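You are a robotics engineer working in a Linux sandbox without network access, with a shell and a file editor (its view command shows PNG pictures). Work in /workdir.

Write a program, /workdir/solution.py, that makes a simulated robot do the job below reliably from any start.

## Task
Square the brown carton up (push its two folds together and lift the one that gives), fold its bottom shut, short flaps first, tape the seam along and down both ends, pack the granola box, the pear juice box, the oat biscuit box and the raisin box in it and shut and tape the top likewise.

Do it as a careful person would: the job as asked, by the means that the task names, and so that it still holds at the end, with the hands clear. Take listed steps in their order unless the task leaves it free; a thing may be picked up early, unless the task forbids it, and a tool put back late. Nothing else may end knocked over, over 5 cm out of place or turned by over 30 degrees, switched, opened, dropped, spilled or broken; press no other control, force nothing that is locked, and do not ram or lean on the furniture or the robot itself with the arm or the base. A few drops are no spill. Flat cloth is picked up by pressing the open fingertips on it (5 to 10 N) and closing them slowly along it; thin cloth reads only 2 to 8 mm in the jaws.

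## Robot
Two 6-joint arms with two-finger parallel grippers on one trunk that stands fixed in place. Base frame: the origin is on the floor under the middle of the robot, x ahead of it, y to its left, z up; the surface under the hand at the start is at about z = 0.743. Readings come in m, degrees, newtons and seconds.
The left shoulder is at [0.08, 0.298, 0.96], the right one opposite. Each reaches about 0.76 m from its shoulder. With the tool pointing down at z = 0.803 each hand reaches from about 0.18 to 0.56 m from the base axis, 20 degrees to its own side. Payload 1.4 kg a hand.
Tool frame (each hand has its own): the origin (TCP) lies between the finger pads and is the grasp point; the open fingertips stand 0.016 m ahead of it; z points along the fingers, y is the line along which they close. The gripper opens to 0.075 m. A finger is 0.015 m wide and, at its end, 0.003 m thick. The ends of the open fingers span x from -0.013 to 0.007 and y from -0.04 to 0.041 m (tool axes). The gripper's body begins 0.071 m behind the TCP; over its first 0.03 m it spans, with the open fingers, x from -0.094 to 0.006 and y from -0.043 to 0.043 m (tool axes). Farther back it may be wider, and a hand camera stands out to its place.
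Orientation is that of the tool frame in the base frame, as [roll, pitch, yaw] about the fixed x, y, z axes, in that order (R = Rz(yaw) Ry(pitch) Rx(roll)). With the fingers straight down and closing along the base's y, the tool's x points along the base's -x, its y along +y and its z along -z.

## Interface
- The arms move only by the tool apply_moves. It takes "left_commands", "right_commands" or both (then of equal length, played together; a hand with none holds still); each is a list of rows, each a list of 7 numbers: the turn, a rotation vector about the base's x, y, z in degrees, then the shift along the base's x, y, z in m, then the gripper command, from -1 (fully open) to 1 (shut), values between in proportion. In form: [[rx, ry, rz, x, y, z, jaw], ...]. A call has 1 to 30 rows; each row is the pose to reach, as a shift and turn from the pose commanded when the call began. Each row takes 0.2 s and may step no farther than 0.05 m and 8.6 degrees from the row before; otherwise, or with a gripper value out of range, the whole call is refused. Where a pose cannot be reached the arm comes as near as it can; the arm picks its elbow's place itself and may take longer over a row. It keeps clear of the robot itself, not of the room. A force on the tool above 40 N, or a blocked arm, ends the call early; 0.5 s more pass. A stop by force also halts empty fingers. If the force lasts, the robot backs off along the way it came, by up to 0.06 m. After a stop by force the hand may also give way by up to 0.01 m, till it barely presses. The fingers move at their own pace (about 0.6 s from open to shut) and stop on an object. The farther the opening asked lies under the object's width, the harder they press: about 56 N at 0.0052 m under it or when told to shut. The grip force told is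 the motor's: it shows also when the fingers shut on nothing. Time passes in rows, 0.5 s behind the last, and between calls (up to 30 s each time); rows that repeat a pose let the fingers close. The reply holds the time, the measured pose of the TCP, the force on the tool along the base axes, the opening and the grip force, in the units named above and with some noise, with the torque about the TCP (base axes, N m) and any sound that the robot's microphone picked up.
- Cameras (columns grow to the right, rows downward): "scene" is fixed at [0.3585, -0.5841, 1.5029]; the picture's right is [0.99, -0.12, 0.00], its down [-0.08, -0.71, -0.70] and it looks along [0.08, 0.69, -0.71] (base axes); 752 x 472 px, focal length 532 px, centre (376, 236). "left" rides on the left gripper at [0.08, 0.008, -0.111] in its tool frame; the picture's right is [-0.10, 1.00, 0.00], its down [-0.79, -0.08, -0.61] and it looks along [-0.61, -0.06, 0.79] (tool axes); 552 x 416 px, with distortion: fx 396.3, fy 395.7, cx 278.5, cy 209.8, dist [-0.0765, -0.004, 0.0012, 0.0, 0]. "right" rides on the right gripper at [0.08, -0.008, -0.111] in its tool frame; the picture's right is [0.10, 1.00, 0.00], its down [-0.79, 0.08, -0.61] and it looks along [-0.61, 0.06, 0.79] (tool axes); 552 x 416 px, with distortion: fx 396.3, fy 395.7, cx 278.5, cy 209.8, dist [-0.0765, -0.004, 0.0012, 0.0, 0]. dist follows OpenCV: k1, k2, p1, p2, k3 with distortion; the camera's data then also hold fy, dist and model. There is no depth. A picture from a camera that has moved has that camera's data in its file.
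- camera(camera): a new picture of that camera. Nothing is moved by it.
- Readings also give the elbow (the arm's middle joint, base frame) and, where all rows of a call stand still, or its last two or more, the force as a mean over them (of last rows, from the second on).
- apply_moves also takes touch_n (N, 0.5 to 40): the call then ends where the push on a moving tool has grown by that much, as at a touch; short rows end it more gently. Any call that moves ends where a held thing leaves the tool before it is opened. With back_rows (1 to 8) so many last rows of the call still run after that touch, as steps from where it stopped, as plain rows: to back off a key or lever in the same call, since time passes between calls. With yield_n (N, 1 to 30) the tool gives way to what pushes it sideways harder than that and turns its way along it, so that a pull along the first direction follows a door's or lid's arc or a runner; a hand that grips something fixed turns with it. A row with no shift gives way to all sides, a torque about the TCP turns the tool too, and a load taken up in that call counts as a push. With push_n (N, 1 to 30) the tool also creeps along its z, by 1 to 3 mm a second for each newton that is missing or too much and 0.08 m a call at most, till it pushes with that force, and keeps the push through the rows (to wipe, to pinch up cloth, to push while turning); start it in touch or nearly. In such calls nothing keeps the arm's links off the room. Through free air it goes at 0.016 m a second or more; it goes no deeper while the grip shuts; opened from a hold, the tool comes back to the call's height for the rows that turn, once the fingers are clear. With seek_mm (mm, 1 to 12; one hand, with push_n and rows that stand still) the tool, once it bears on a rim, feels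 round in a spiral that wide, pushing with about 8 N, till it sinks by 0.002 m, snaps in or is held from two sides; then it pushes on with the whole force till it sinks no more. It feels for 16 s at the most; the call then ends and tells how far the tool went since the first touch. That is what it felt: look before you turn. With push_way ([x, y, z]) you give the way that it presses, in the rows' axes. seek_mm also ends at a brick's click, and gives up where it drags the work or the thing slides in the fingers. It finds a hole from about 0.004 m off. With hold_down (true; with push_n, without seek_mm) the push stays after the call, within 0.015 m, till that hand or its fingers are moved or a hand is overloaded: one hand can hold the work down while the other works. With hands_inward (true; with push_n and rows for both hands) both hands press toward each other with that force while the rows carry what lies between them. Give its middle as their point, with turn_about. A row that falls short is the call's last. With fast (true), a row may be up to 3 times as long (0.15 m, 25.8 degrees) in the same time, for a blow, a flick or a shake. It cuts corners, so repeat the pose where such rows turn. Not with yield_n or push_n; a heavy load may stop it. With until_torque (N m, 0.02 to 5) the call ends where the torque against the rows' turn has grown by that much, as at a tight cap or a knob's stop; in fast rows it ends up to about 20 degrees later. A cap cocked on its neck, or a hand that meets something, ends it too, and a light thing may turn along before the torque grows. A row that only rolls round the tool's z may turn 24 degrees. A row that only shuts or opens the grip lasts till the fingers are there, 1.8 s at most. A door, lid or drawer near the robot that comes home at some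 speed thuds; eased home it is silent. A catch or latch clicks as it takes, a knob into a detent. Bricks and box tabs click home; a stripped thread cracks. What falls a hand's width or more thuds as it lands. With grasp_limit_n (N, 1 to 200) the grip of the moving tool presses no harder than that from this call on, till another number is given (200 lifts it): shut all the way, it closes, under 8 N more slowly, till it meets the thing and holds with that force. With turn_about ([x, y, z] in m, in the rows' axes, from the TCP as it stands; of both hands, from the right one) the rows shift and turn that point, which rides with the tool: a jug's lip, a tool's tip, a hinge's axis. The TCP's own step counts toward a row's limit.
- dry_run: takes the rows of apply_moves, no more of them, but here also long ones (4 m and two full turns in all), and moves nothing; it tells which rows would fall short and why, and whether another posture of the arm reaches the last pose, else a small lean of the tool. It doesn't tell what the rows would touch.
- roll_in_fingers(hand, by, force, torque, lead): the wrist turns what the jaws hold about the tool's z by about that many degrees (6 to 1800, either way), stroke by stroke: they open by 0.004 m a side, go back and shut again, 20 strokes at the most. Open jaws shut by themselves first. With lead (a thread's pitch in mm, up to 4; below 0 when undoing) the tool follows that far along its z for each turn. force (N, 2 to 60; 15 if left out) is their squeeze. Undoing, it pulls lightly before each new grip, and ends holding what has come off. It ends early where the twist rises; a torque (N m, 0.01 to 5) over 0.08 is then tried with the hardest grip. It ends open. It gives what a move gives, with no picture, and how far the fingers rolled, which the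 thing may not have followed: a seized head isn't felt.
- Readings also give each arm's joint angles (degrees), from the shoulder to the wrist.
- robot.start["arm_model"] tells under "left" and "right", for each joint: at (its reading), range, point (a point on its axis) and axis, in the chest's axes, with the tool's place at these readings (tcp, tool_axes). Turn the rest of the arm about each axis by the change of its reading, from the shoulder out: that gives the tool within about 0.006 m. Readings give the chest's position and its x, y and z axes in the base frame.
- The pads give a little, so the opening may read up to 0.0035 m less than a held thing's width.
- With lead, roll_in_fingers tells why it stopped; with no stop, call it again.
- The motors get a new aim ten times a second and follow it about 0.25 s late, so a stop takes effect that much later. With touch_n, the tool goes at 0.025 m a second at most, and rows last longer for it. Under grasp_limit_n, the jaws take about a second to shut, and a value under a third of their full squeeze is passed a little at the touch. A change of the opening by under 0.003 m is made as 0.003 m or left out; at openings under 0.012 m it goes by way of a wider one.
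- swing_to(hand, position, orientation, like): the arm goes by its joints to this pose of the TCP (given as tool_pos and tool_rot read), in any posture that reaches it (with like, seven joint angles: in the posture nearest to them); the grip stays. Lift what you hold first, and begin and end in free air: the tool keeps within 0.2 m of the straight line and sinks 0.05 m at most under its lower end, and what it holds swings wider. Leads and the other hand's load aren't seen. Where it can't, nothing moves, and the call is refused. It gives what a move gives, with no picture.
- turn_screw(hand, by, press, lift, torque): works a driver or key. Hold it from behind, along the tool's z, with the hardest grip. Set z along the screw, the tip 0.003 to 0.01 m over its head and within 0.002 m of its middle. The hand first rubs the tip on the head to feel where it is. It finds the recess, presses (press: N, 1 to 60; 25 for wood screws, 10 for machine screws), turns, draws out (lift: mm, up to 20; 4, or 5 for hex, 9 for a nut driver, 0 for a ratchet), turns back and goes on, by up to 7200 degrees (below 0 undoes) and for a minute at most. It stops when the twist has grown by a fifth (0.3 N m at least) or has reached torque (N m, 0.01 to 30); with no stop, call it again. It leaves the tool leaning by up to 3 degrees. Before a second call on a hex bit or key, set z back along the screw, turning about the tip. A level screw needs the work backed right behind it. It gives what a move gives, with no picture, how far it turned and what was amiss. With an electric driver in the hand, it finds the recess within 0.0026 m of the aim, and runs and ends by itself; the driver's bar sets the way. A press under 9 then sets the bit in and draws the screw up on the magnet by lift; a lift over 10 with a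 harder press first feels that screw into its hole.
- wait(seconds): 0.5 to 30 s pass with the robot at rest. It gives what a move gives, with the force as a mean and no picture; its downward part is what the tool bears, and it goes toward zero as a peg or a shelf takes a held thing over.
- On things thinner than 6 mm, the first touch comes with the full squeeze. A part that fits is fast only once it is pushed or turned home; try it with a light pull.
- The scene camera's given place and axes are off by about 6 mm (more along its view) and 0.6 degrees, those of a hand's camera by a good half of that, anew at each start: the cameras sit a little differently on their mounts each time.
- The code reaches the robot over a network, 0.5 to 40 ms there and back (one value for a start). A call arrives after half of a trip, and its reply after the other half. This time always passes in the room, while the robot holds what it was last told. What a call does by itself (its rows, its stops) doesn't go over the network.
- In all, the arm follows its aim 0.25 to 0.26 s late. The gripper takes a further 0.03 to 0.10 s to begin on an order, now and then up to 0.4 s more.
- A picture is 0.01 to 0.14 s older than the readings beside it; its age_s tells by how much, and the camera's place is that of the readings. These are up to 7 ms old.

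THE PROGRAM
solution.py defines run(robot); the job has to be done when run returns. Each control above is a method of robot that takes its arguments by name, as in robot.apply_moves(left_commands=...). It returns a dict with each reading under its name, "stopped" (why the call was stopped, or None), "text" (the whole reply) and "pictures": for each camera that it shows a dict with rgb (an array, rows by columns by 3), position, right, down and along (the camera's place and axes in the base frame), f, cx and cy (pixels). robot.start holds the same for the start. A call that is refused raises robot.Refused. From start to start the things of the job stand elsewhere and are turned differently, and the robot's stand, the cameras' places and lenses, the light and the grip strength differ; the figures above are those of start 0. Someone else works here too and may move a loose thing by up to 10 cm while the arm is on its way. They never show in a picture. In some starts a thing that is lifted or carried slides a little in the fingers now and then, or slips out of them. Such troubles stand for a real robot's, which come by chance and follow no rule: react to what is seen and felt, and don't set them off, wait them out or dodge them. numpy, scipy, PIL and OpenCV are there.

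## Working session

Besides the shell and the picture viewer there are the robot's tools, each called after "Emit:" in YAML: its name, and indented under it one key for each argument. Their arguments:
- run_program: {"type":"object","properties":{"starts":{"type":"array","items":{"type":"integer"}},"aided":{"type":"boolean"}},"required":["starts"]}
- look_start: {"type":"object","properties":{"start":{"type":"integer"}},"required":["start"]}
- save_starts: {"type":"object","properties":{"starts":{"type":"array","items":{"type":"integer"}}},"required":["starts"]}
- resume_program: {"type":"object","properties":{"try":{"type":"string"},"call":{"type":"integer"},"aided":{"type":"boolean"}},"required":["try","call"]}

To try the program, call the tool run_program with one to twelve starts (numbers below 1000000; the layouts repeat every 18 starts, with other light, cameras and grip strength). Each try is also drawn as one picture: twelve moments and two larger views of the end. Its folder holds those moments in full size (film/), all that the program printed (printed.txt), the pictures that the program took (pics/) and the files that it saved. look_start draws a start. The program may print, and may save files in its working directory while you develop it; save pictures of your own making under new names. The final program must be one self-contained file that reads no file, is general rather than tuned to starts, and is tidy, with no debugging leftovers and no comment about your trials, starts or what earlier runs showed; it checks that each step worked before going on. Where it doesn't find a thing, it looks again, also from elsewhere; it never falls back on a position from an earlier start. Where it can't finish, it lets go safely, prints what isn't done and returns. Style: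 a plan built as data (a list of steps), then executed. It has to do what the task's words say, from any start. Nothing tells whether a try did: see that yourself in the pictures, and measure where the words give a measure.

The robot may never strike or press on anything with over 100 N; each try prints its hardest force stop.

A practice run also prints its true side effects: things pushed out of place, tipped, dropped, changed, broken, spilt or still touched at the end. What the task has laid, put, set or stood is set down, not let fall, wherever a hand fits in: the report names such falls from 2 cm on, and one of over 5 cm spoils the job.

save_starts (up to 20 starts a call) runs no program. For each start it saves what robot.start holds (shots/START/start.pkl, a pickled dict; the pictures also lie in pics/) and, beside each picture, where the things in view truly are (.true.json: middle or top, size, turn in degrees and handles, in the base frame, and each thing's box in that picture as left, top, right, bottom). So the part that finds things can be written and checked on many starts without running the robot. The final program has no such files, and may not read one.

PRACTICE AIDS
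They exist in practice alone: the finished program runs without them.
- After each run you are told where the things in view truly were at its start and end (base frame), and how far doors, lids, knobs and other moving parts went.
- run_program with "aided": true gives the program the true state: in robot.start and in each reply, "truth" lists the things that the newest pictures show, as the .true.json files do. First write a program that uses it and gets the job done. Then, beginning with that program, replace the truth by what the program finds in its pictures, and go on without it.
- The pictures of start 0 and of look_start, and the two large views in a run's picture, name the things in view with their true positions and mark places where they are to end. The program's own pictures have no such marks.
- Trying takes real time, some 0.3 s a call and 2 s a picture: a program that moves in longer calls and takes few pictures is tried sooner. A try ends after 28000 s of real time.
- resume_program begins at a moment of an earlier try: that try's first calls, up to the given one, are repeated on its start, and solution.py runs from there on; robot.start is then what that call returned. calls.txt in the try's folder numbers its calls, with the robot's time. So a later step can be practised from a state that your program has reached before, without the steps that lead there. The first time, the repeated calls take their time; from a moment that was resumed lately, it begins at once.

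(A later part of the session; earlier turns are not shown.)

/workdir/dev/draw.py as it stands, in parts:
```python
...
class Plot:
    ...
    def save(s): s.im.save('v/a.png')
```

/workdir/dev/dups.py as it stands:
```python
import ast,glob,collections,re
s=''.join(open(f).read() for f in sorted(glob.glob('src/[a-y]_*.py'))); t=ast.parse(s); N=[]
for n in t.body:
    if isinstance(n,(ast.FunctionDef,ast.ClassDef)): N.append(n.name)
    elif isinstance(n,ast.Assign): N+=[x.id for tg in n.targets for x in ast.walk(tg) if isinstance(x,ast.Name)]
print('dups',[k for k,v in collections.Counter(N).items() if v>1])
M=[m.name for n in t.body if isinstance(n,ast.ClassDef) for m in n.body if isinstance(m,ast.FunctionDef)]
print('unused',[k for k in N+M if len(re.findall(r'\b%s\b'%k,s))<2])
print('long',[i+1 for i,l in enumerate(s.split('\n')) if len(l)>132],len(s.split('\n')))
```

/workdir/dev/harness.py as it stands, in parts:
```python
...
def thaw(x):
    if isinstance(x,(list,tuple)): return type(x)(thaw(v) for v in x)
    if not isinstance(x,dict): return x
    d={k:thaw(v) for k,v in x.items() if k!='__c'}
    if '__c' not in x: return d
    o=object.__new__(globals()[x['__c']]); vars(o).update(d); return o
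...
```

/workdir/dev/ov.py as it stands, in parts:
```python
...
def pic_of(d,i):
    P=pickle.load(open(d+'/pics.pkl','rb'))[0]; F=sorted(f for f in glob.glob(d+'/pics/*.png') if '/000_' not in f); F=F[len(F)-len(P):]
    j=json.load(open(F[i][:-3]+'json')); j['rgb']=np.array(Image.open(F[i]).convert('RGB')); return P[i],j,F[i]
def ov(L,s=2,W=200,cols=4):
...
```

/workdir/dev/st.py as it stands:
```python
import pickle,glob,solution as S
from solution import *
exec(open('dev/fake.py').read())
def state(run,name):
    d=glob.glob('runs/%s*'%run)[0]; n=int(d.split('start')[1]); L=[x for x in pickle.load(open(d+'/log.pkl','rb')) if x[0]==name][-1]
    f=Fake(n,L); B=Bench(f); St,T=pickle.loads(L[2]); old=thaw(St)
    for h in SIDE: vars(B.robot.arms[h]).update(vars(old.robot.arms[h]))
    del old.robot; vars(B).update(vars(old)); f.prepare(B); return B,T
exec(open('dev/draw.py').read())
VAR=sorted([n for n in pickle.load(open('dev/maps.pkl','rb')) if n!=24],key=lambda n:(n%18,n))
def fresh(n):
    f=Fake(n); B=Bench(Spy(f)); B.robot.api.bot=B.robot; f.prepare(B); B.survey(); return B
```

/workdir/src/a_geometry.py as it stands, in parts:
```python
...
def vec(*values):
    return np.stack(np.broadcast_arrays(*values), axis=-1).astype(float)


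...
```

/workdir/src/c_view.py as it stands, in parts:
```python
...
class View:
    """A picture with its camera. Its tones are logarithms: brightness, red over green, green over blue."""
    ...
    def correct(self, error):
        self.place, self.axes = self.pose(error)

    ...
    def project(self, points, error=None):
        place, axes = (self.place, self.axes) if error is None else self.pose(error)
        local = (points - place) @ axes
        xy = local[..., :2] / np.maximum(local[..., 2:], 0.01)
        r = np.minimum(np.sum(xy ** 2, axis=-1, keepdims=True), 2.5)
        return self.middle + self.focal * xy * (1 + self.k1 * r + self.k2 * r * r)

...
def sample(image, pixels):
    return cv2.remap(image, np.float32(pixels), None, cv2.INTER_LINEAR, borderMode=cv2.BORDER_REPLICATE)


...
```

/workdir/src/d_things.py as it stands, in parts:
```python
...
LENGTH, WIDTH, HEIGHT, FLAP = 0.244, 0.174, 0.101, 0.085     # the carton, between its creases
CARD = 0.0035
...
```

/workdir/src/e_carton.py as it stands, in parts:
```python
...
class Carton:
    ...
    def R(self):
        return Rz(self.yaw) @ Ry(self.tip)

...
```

View /workdir/v/a.png

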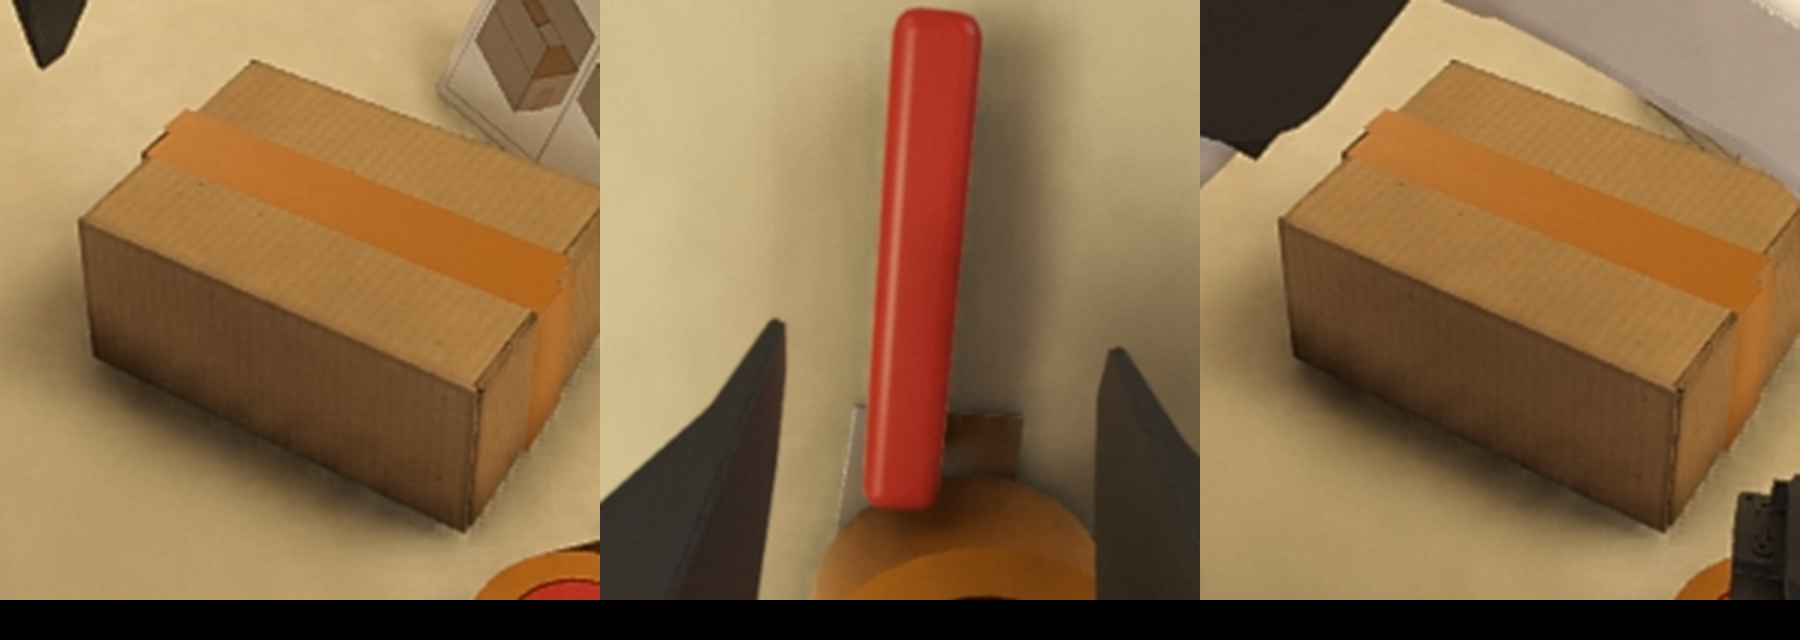

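View /workdir/runs/074_start14/film.png

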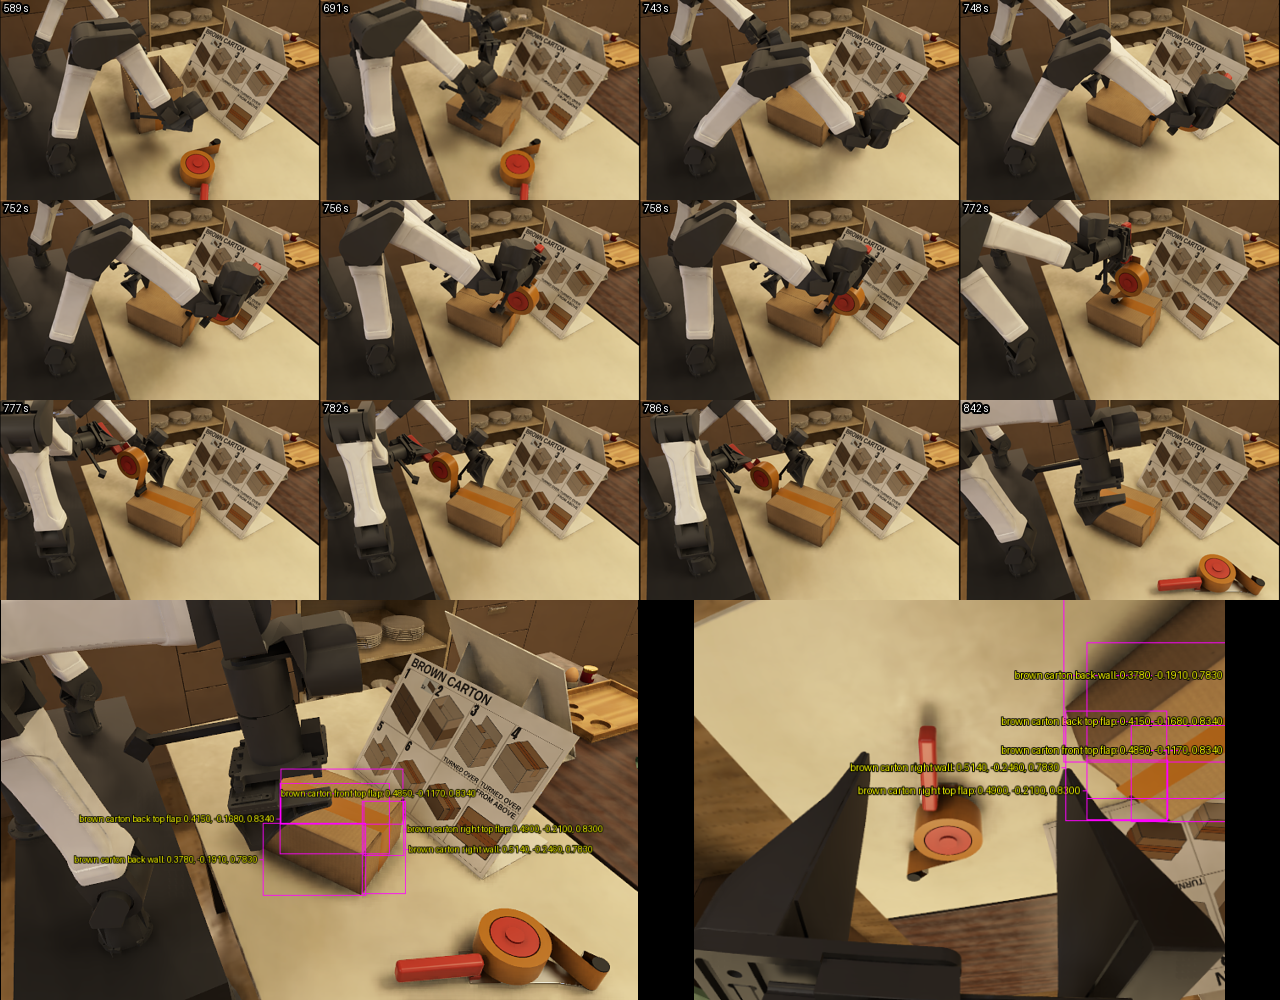

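```bash
cd /workdir
cat src/c_view.py | sed -n 1,110p; cat dev/ov.py; cat src/f_bench.py
```

```text
# ---------------------------------------------------------------- pictures

# Outlines of the two fingers in the left hand's picture, shut and fully open.
FINGERS_SHUT = np.array([[(283, 160), (268, 205), (190, 315), (185, 350), (292, 350)],
                         [(283, 160), (298, 205), (378, 315), (392, 350), (288, 350)]])
FINGERS_OPEN = np.array([[(175, 180), (148, 215), (40, 325), (25, 350), (182, 350)],
                         [(387, 160), (420, 200), (530, 290), (552, 350), (405, 350)]])
TO_TONES = np.array([[0.35, 0.45, 0.2], [1, -1, 0], [0, 1, -1]], np.float32)


class View:
    """A picture with its camera. Its tones are logarithms: brightness, red over green, green over blue."""

    def __init__(self, camera, picture, opening=0.0, balls=None):
        self.camera, self.balls = camera, balls
        self.place = vec(*picture['position'])
        self.axes = unit(np.array([picture[k] for k in ('right', 'down', 'along')], float)).T
        self.focal = vec(picture['f'], picture.get('fy', picture['f']))
        self.middle = vec(picture['cx'], picture['cy']) - 0.5
        self.k1, self.k2 = picture.get('dist', (0, 0))[:2]
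        smooth = cv2.GaussianBlur(np.asarray(picture['rgb'], np.float32), (0, 0), 0.8)
        self.tones = np.log(smooth + 10) @ TO_TONES.T
        self.free = np.ones(smooth.shape[:2], np.uint8)
        if camera in SIDE:
            self.free[342:] = 0
            for finger in FINGERS_SHUT + (FINGERS_OPEN - FINGERS_SHUT) * opening / FULL_OPENING:
                outline = np.int32([(278 + (u - 278) * SIDE[camera], v) for u, v in finger])
                cv2.fillPoly(self.free, [outline], 0)
                cv2.polylines(self.free, [outline], True, 0, 26)

    def pose(self, error):
        """The camera's place and axes with an error (turn, shift; in its own axes) taken into account."""
        pivot = vec(0, -0.005, 0.137) * (self.camera in SIDE)
        axes = self.axes @ from_rotvec(error[:3])
        return self.place + self.axes @ (pivot + error[3:]) - axes @ pivot, axes

    def correct(self, error):
        self.place, self.axes = self.pose(error)

    def ignore(self, panels):
        for outline in np.int32(np.clip(self.project(panels), -9999, 9999)):
            cv2.fillPoly(self.free, [outline], 0)

    def project(self, points, error=None):
        place, axes = (self.place, self.axes) if error is None else self.pose(error)
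        local = (points - place) @ axes
        xy = local[..., :2] / np.maximum(local[..., 2:], 0.01)
        r = np.minimum(np.sum(xy ** 2, axis=-1, keepdims=True), 2.5)
        return self.middle + self.focal * xy * (1 + self.k1 * r + self.k2 * r * r)

    def at_height(self, pixels, z):
        """Where the rays through pixels meet a level plane."""
        xy = seen = (pixels - self.middle) / self.focal
        for _ in range(4):
            r = np.sum(xy ** 2, axis=-1, keepdims=True)
            xy = seen / (1 + self.k1 * r + self.k2 * r * r)
        rays = xy @ self.axes[:, :2].T + self.axes[:, 2]
        return self.place + rays * (z - self.place[2]) / np.minimum(rays[..., 2:], -0.02)

    def shows(self, points):
        """Which points lie in the picture and are not hidden by the robot."""
        flat = points.reshape(-1, 3)
        u, v = np.rint(np.clip(self.project(flat), -9, 9999)).astype(int).T
        rows, columns = self.free.shape
        shown = (u > 2) & (v > 2) & (u < columns - 3) & (v < rows - 3)
        shown[shown] = self.free[v[shown], u[shown]]
        if self.balls is not None:
            rays, centres = flat[shown] - self.place, self.balls[:, :3] - self.place
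            length = np.linalg.norm(rays, axis=1, keepdims=True)
            along = rays / length @ centres.T
            hit = np.sum(centres ** 2, axis=1) - along ** 2 < (self.balls[:, 3] + 0.012) ** 2
            shown[shown] = ~np.any(hit & (along > 0) & (along < length), axis=1)
        return shown.reshape(points.shape[:-1])


def sample(image, pixels):
    return cv2.remap(image, np.float32(pixels), None, cv2.INTER_LINEAR, borderMode=cv2.BORDER_REPLICATE)


def panel(corner, side, other_side):
    return np.array([corner, corner + side, corner + side + other_side, corner + other_side])


def behind(panels, eye, points, margin=0.004):
    """Which points are hidden from the eye by one of the rectangular panels."""
    corner, a, b = panels[:, 0], panels[:, 1] - panels[:, 0], panels[:, 3] - panels[:, 0]
    normal, rays = np.cross(a, b), points - eye
    share = np.sum((corner - eye) * normal, axis=1) / (rays @ normal.T + 1e-15)
    hit = eye + rays[:, None] * share[..., None] - corner
    inside = [np.abs(np.sum(hit * side, axis=-1) / np.sum(side * side, axis=-1) - 0.5) < 0.5 for side in (a, b)]
    ahead = (1 - share) * np.linalg.norm(rays, axis=1, keepdims=True) > margin
    return np.any(inside[0] & inside[1] & (share > 0) & ahead, axis=1)


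class Edges:
    """Short pieces of the panels' edges that a view shows, each with the steps in tone found across it."""

    def __init__(self, view, panels, error, likeness, reach):
        self.view = view
        starts, ends = panels.reshape(-1, 3), np.roll(panels, -1, axis=1).reshape(-1, 3)
        length = np.linalg.norm(view.project(starts, error) - view.project(ends, error), axis=1)
        count = np.clip(np.rint(length / 20), 1, 9).astype(int) * (length > 7)
        edge = np.repeat(np.arange(len(count)), count)
        share = np.concatenate([(np.arange(n) + 0.5) / max(n, 1) for n in count])
        spread = share[:, None] + np.linspace(-0.4, 0.4, 7) / count[edge, None]
        points = starts[edge, None] + (ends - starts)[edge, None] * spread[..., None]
        moved = copy.copy(view)
        moved.correct(error)
        probes = points[:, ::3].reshape(-1, 3)
# overlay of arm balls on scene pictures: ov([(run,index),...])
import json
from PIL import Image,ImageDraw
def pic_of(d,i):
    P=pickle.load(open(d+'/pics.pkl','rb'))[0]; F=sorted(f for f in glob.glob(d+'/pics/*.png') if '/000_' not in f); F=F[len(F)-len(P):]
    j=json.load(open(F[i][:-3]+'json')); j['rgb']=np.array(Image.open(F[i]).convert('RGB')); return P[i],j,F[i]
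def ov(L,s=2,W=200,cols=4):
    M=Image.new('RGB',(W*s*cols,W*s*-(-len(L)//cols)))
    for k,(run,i) in enumerate(L):
        p,j,f=pic_of(glob.glob('runs/%s*'%run)[0],i); v=View('scene',j); v.correct(p[3]['error']); b=p[3]['balls']
        c=v.project(b[-8,:3]).astype(int); im=Image.fromarray(j['rgb']).point(lambda x:255*(x/255)**.6).crop((*(c-W//2),*(c+W//2))).resize((W*s,W*s),Image.LANCZOS); D=ImageDraw.Draw(im)
        for x in b[len(b)//2+10:]:
            u=(v.project(x[:3])-c+W//2)*s; r=x[3]*v.focal[0]/((x[:3]-v.place)@v.axes[:,2])*s; D.ellipse((*(u-r),*(u+r)),outline='cyan')
        D.text((2,2),f[5:],fill='yellow'); M.paste(im,(k%cols*W*s,k//cols*W*s))
    M.save('v/a.png')


# ---------------------------------------------------------------- the bench: what is where

NOMINAL_TABLE = 0.74
CAMERAS = ('left', 'right', 'scene')
SURVEY_AZIMUTHS = [(50, 45), (20, 15), (-10, -20), (-35, -55), (-60, -85), (-42, 30)]


class Bench:
    """The robot, its eyes and what they have found."""

    def __init__(self, api):
        self.robot, self.eyes = Robot(api), Eyes()
        self.things, self.table, self.carton, self.gun_home = {}, None, None, None
        self.z = NOMINAL_TABLE
        self.held = {}                             # for a thing in the jaws: the hand and its grasp
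        self.packed = {}                           # the boxes in the carton, in the carton's axes

    def imagined(self, *boxes):
        """A copy to try things out on, with no boxes on the table but those given."""
        bench = copy.copy(self)
        bench.robot = copy.copy(self.robot)
        bench.robot.arms = {hand: copy.copy(arm) for hand, arm in self.robot.arms.items()}
        bench.things = {thing.name: thing for thing in (*self.things.values(), *boxes)
                        if thing.name not in BOXES or any(thing is box for box in boxes)}
        return bench

    def loose_boxes(self):
        return sorted((self.things[name] for name in BOXES if name in self.things),
                      key=lambda box: norm(box.place - ARM_BASE['left']))

    def from_edge(self, points):
        """How far inside the table's outline points lie."""
        return np.min(self.table.size[:2] / 2 - np.abs((points - self.table.centre) @ self.table.R)[..., :2], axis=-1)

    def free_round(self, carton, on_table=True):
        """How far a carton stays from the things on the table and from toppling off it."""
        feet = carton.place + turned(Rz(carton.yaw), direction(np.arange(0, 360, 90)) * vec(0.07, carton.half_extent()[1], 0))
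        return min(self.from_edge(feet).min() + 0.01 if on_table else 1.0,
                   distance_to(self.surroundings()[1:], carton.outline() + 0.02 * UP).min())

    def surroundings(self, *without):
        """Blocks for the table and the things on it, apart from the carton."""
        top = Block(vec(0.5, 0, self.z - 0.25), np.eye(3), vec(3, 3, 0.5), touchable=True)
        return [top] + [block for name, thing in self.things.items() if name not in without for block in thing.blocks()]

    def obstacles(self, *without):
        return self.surroundings(*without) + (self.carton.blocks() if self.carton else [])

    def view(self, camera):
        robot = self.robot
        balls = [np.c_[arm.balls(arm.q)[:2]] for hand, arm in robot.arms.items() if hand != camera]
        opening = robot.opening(camera) if camera in SIDE else 0.0
        return self.eyes.adjust(View(camera, robot.picture(camera), opening, np.vstack(balls)))

    def trust_camera(self, hand, error):
        """A hand's camera is off because the hand is: from now on, aim the hand accordingly."""
        camera_axes = np.array([[-0.10, -0.79, -0.61], [1.0, -0.08, -0.06], [0.0, -0.61, 0.79]])
        mirror = vec(1, SIDE[hand], 1)[:, None] * vec(SIDE[hand], 1, 1)
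        self.robot.arms[hand].twist = from_rotvec(camera_axes * mirror @ error[:3])

    def lookout(self, hand, target, aside=0.0):
        """A pose high above the table from which a hand's camera sees the target past its fingers."""
        azimuth = heading(target - ARM_BASE[hand]) + aside
        aims = self.robot.arms[hand].aim_at(vec(azimuth, -15, np.arange(72, 114, 3), 85, 0, 0))
        sight = unit(target - aims.p - aims.R @ CAMERA)
        return aims[np.argmax(np.sum(sight * (aims.R @ vec(-0.48, 0, 0.88)), axis=-1))]

    def resting(self, hand):
        return self.lookout(hand, vec(0.45, 0.45 * SIDE[hand], self.z))

    def tour(self, obstacles):
        """Pictures of the whole table, each time from slightly different places."""
        robot, views, aside = self.robot, [], self.robot.random.uniform(-5, 5)
        for azimuths in SURVEY_AZIMUTHS:
            robot.travel(obstacles, 0.0, **{hand: robot.arms[hand].aim_at(vec(azimuth + aside, -8, 103, 85, 0, 0))
                                            for hand, azimuth in zip(SIDE, azimuths)})
            views += [self.view(hand) for hand in SIDE] + [self.view('scene') for _ in range(azimuths[1] in (45, -85))]
        return views

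    def survey(self):
        """Look the whole table over, and learn how the cameras and the hands are off."""
        self.eyes = Eyes()
        things, self.table = self.eyes.survey(self.tour(self.obstacles()), self.z)
        missing = [name for name in (FLAT, GUN, *BOXES) if name not in things]
        if missing:
            raise Failed(f'not found: {", ".join(missing)}')
        flat = things.pop(FLAT)
        self.things, self.z, self.gun_home = things, flat.place[2], things[GUN]
        self.carton = Carton(flat.place, wrap(flat.yaw + 90))
        for hand in SIDE:
            self.trust_camera(hand, self.eyes.error[hand])

    def fit_carton(self, views, guess, doubt):
        if not guess.flat:
            return guess.fitted(views, doubt, self.eyes.doubt(views))
        (flat,), fit = self.eyes.fit_things(views, [Thing(FLAT, guess.place, guess.yaw - 90)], doubt[:2])
        return replace(guess, place=flat.place, yaw=flat.yaw + 90), fit

    def glance(self, doubt, guesses=None, flaps=()):
        """Find the carton in pictures taken from where the hands are; the flaps named may stand at any angle."""
        def best(*attempts):
            results.extend(self.fit_carton(views, *attempt) for attempt in attempts)
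            return max(results, key=lambda result: result[1].evidence * result[1].support)

        views, results = [self.view(camera) for camera in CAMERAS], []
        guesses = guesses or [self.carton]
        carton, fit = best(*((guess, doubt) for guess in guesses))
        if fit.support < (0.6 if carton.flat else 0.45):
            carton, fit = best(*((replace(guesses[0], place=guesses[0].place + vec(x, y, 0), yaw=guesses[0].yaw + turn),
                                  (0.025, 10, *doubt[2:]))
                                 for x, y, turn in itertools.product((-0.07, 0, 0.07), (-0.07, 0, 0.07), (-20, 0, 20))))
        for name in flaps:
            carton, fit = best(*((carton.folded(**{name: angle}), (0.004, 1, 1, 5)) for angle in np.arange(-15.0, 91, 15)))
        if fit.support < 0.38:
            raise Failed('the carton does not look as expected')
        self.carton = replace(carton, place=carton.place * LEVEL + self.z * UP)
        return views, fit

    def look(self, doubt=(0.02, 6, 2, 6), guesses=None, flaps=()):
        """Draw both hands back and find the carton."""
        self.robot.travel(self.obstacles(), FULL_OPENING, **{hand: self.lookout(hand, self.carton.centre) for hand in SIDE})
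        return self.glance(doubt, guesses, flaps)

    def spot(self, name, views):
        """Whether a thing is found in some pictures."""
        known = self.things[name]
        for view in views:
            view.ignore(self.carton.panels()[:0 if self.carton.flat else None])
        thing = self.eyes.locate(views, name, self.z, known)
        if thing:
            self.things[name] = Thing(name, thing.place * LEVEL + self.z * UP,
                                      known.yaw + wrap(thing.yaw - known.yaw, 360 if name == GUN else 180))
        print('   spot', name, errs_of(self))
        return thing is not None

    def search(self, name):
        """Look for a thing all over the table."""
        if not self.spot(name, self.tour(self.obstacles(name))):
            raise Failed(f'the {name} is not found')

    def find(self, name, hand):
        """Find a thing from where a hand is; where it is not in sight, search for it."""
        if not self.spot(name, [self.view(hand), self.view('scene')]):
            self.search(name)
            raise Failed(f'the {name} was not where it had been')
        return self.things[name]
```

```bash
cd /workdir && cat > dev/seam.py <<'E'
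# unrolled seam pictures: seam([(run,index),...])
def view_of(run,i):
    p,j,f=pic_of(glob.glob('runs/%s*'%run)[0],i); v=View(p[0],j,p[3]['op'],p[3]['balls']); v.correct(p[3]['error']); return v,j,p,f
def seam(L,carton=None):
    rows=[]
    for run,i in L:
        v,j,p,f=view_of(run,i); c=carton or thaw(p[3]['carton'])
        h=(LENGTH+CARD)/2; x,s=np.meshgrid(np.arange(-.06,.06,.0008),np.arange(-h-.11,h+.11,.00028),indexing='ij')
        P=c.centre+vec(x,np.clip(s,-h,h),(HEIGHT+CARD)/2-np.maximum(0,abs(s)-h))@c.R.T
        im=sample(j['rgb'],v.project(P)); im=np.uint8(255*(im/255)**.6)
        for d in np.arange(0,.105,.01):
            for sg in (-1,1): im[:6+6*(round(d*100)%5==0),int((sg*(h+d)+h+.11)/.00028)]=255
        im=Image.fromarray(im); ImageDraw.Draw(im).text((700,2),f[5:],fill='yellow'); rows.append(np.array(im))
    Image.fromarray(np.vstack(rows)).save('v/a.png')
E
cat > /tmp/a.py <<'E'
for f in ('st','ov','seam'): exec(open('dev/%s.py'%f).read())
seam([('074',52),('074',53),('074',54),('073',70),('073',71),('073',72),('072',0),('072',2)])
E
python3 /tmp/a.py
```

```text
(no output)
```

View /workdir/v/a.png

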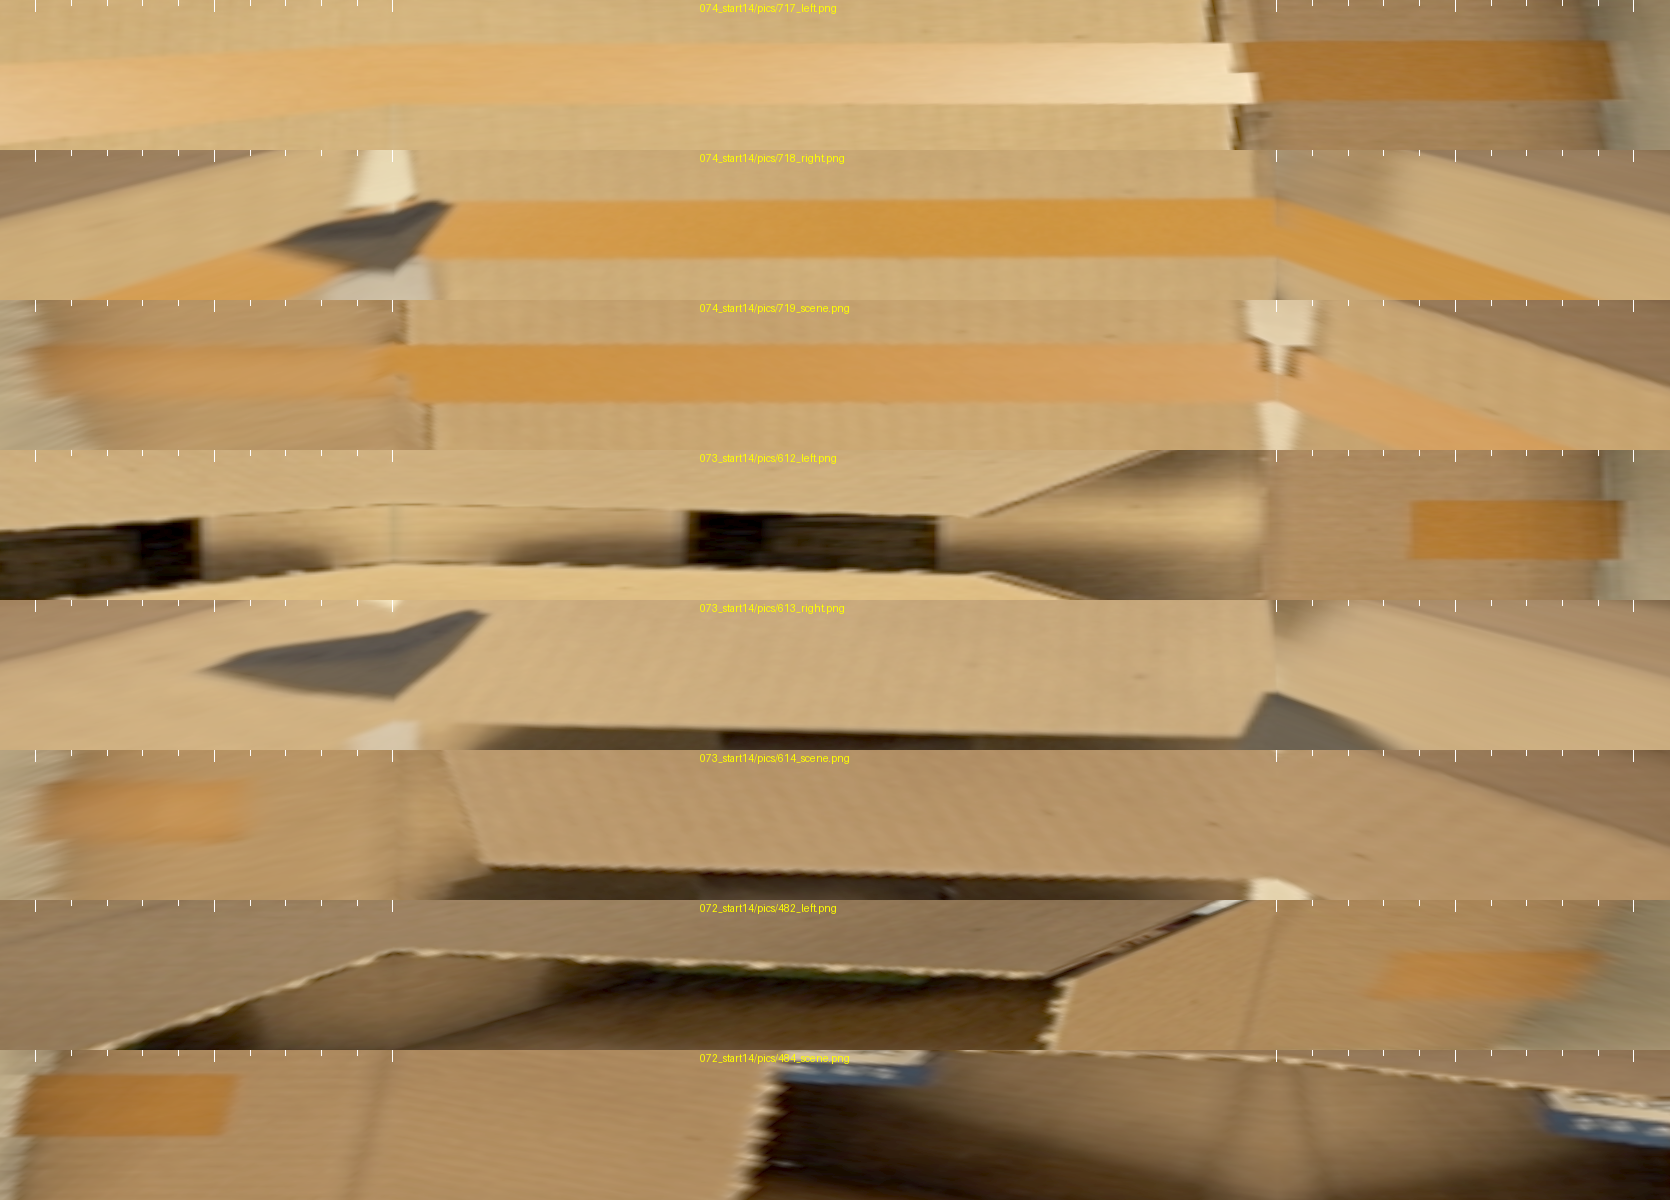

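```bash
cd /workdir && grep -h "roll \|snap" runs/062*/out.txt | sed 's/miss.*gun \[[^]]*\]//' | cut -c1-100; grep -h "roll \|snap" runs/061*/out.txt | sed 's/miss.*gun \[[^]]*\]//' | cut -c1-100 | grep "rip\|snap"
```

```text
   !! 298.5 apply_moves ['heard: snap']
   roll (1, 0.045, 90, -52, 5.5)    rip
   roll (1, 0.065, 90, -52, 5.5)    rip
   roll (1, 0.04, 90, -62, 5.5)    rip
   roll (1, 0.06, 90, -62, 5.5)    rip
```

```bash
cd /workdir
cat src/h_square.py; cat dev/fake.py
```

```text
# ---------------------------------------------------------------- squaring the carton and turning it

PADDLE = vec(0.006, 0, 0.012)      # the narrow side of the shut fingertips


def at_folds(flat, wall, force=0.0, gap=0.0):
    """Aims at both folds of a carton that lay flat, once its right wall has risen by an angle."""
    R = Rz(flat.yaw)
    left = flat.place + R @ vec(0, 0.207 + gap, 0)
    right = flat.place + R @ vec(0, -0.037 - gap - 0.17 * cos(wall), 0.17 * sin(wall))
    push = unit(left - right) * force
    paddle = Rx(max(-25, 8 - 0.35 * wall)) @ Ry(-0.15 * wall) @ slant(0.2 * max(0, wall - 60) - 75, 90)
    return {'left': Aim(left, R @ slant(-65, 42, -70), -push * LEVEL - 3 * UP * (gap == 0)),
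            'right': Aim(right - 0.006 * UP * min(1, wall / 8), R @ paddle, push - 2 * UP * (gap + wall == 0), PADDLE)}


def spring_open(bench, flat):
    """Push the folds together and lift the right one until the carton gives."""
    robot = bench.robot
    rise = land_on_table(bench, at_folds(flat, 0, gap=0.028))

    def stages(*schedule):
        raw = [(wall, at_folds(flat, wall, force)) for wall, force in schedule]
        return [{hand: aim.shifted(rise[hand] * (hand == 'left' or wall == 0), aim.force) for hand, aim in stage.items()}
                for wall, stage in raw]

    robot.follow(stages(*((0, force) for force in (0, 1, 2, 3, 5, 8))), step=0.005)
    for lift, force in ((8, 30), (12, 33), (16, 36)):
        robot.follow(stages((lift, 10), (lift, force - 10), (lift, force - 5), (lift, force - 2), (lift, force)), step=0.01, rest=3)
        robot.follow(stages((lift + 4, force - 4), (lift + 8, force - 10), (lift + 14, 15), (36, 10)), step=0.012)
        if norm(robot.place('left') - robot.place('right')) < 0.408:
            robot.follow(stages((42, 8), (50, 7), (60, 6), (70, 5), (80, 5), (90, 5), (100, 4)), step=0.012)
            bench.carton = replace(flat, place=flat.place + 0.085 * Rz(flat.yaw)[:, 1], skew=10.0)
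            return
        robot.follow(stages((20, 10), (0, 8)), step=0.012)
    raise Failed('the carton does not give')


def set_creases(bench, carton, wall, seconds):
    """Push the lying carton's right wall past upright and hold it, so that it springs back to square."""
    robot, leftward = bench.robot, Rz(carton.yaw)[:, 1]

    def paddle(angle, slide, force=ZERO):
        flat = replace(carton, place=carton.place + leftward * (slide - 0.085 - WIDTH / 2 * sin(carton.skew)))
        return replace(at_folds(flat, angle)['right'], force=force)

    slide = 0.04 * (wall - 105) / 35
    robot.move(right=[paddle(105 + (wall - 105) * k ** 1.2, slide * k, -7 * UP) for k in np.linspace(0, 1, 5)],
               step=0.012, rest=round(5 * seconds))
    robot.move(right=[paddle(angle, slide) for angle in np.linspace(wall - 5, 70, 5)], step=0.02)
    robot.move(right=robot.aim('right').shifted(0.03 * UP - 0.05 * leftward))
    bench.carton = replace(carton, place=carton.place + leftward * (slide - WIDTH / 2 * sin(carton.skew)), skew=0.0)
    bench.look((0.02, 6, 6, 2), [replace(bench.carton, skew=skew) for skew in (0.0, -15.0)])


def room_to_square(bench, flat):
    leftward = Rz(flat.yaw)[:, 1]
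    stages = [at_folds(flat, 0, gap=0.028), *(at_folds(flat, wall) for wall in (0, 50, 100, 140))]
    spare = min(bench.robot.comfort(hand, [(stage[hand].shifted(0.01 * UP), bench.surroundings()) for stage in stages], 0.0)[0]
                for hand in SIDE)
    return min(spare, bench.free_round(flat.moved(0.09 * leftward), on_table=False),
               room_to_stand(bench, replace(flat.moved(0.125 * leftward), skew=0.0)))


def square_up(bench):
    robot = bench.robot
    if bench.carton.flat:
        bring_carton(bench, (0.45, -0.2, 0), room_to_square)
        spring_open(bench, bench.carton)
        away = Rz(bench.carton.yaw)[:, 1]
        robot.move(left=[robot.aim('left').shifted(by) for by in (0.02 * away + 0.01 * UP, 0.05 * away + 0.07 * UP, 0.15 * away + 0.18 * UP)])
        set_creases(bench, bench.carton, 140, 5)


def flap_pinch(carton, pitch, out=0.0):
    """The right hand's aim for pinching the far long flap; its fingers are pitched as if the carton were."""
    return Aim(carton.at(WIDTH / 2, 0.06, HEIGHT / 2 + FLAP - 0.022 + out),
               Rz(carton.yaw) @ Ry(pitch) @ Rx(-30) @ Rz(-90), point=ZERO)


def raising(bench, lying):
    """The carton once it stands, and the right hand's aims: before the pinch, along the arc, down, and after it."""
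    standing = replace(lying.moved(-0.03 * direction(lying.yaw)), tip=0.0)
    start, end = flap_pinch(lying, 103), flap_pinch(standing, 169)
    aims = [flap_pinch(lying, 110, 0.05).shifted(0.008 * UP)]
    for k in np.linspace(0, 1, 9):
        p = (start.p + (end.p - 0.027 * standing.R[:, 0] - start.p) * k * k) * LEVEL
        height = (end.p[2] - bench.z) * sin(70 * k) + (start.p[2] - bench.z) * cos(70 * k)
        aims.append(replace(start.toward(end, k), p=p + (bench.z + height) * UP))
    return standing, aims + [end.shifted(-0.007 * standing.R[:, 0]),
                             flap_pinch(standing, 160).shifted(standing.R @ vec(-0.027, -0.05, 0.06))]


def room_to_stand(bench, lying):
    standing, aims = raising(bench, lying)
    return min(bench.free_round(standing),
               bench.robot.comfort('right', [(aim, bench.surroundings()) for aim in aims[::2]], 0.05)[0])


def stand_up(bench):
    """Lift the lying carton by its upper flap until it stands with that end up."""
    robot = bench.robot
    bring_carton(bench, (0.45, -0.07, 0), room_to_stand)
    standing, (before, pinch, *arc, down, after) = raising(bench, bench.carton)
    robot.travel(bench.obstacles(), 0.05, right=before)
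    robot.move(right=pinch, step=0.015)
    robot.grip(right=0.0)
    if not 0.001 < robot.opening('right') < 0.01:
        raise Failed('the flap is not between the fingers')
    robot.move(right=arc, turn=5, step=0.02, rest=0)
    bench.carton = standing
    robot.move(right=down, step=0.008, rest=2)
    robot.grip(right=0.05)
    robot.move(right=after)
    bench.look()
class Fake:
    Refused=KeyError
    def __init__(s,n,L=None):
        s.n=n; s.L=L; s.d=pickle.load(open(f'shots/{n if n<108 else n%18}/start.pkl','rb')); s.d['text']='time_s'
        if L: s.d=dict(pickle.loads(L[2])[0]['robot']['reply'],pictures=s.d['pictures'],text='time_s')
        s.start=dict(s.d)
    def prepare(s,B):
        s.B=B
        def survey():
            th,tab,_=pickle.load(open('dev/maps.pkl','rb'))[s.n]; B.table=S.Block(**tab); B.things={k:S.Thing(k,*v) for k,v in th.items()}
            f=B.things.pop(S.FLAT); B.z=f.place[2]; B.carton=S.Carton(f.place,S.wrap(f.yaw+90)); B.gun_home=B.things.get(S.GUN); B.look()
        B.survey=survey
        B.find=lambda name,*a,**k: B.things[name]
    def apply_moves(s,**k):
        for h in S.SIDE:
            if h+'_commands' in k:
                a=s.B.robot.arms[h]; p,R=S.forward(h,a.q); s.d[h+'_tool_pos']=p; s.d[h+'_tool_rot']=S.Rotation.from_matrix(R).as_euler('xyz',degrees=True)
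                w=[0.0217 if n==S.GUN else S.SIZE[n][1]-0.003 for n,t in s.B.things.items() if t.blocks()[0].distance(p)<0.005]
                s.d[h+'_opening']=a.opening or (s.d[h+'_opening'] if a.weight else w[0] if w else 0.0027); n=len(k[h+'_commands'])
        s.d['time_s']=round(s.d['time_s']+0.2*n+0.5,1)
        return dict(s.d)
    def camera(s,**k): return dict(s.d)
    wait=swing_to=camera
```

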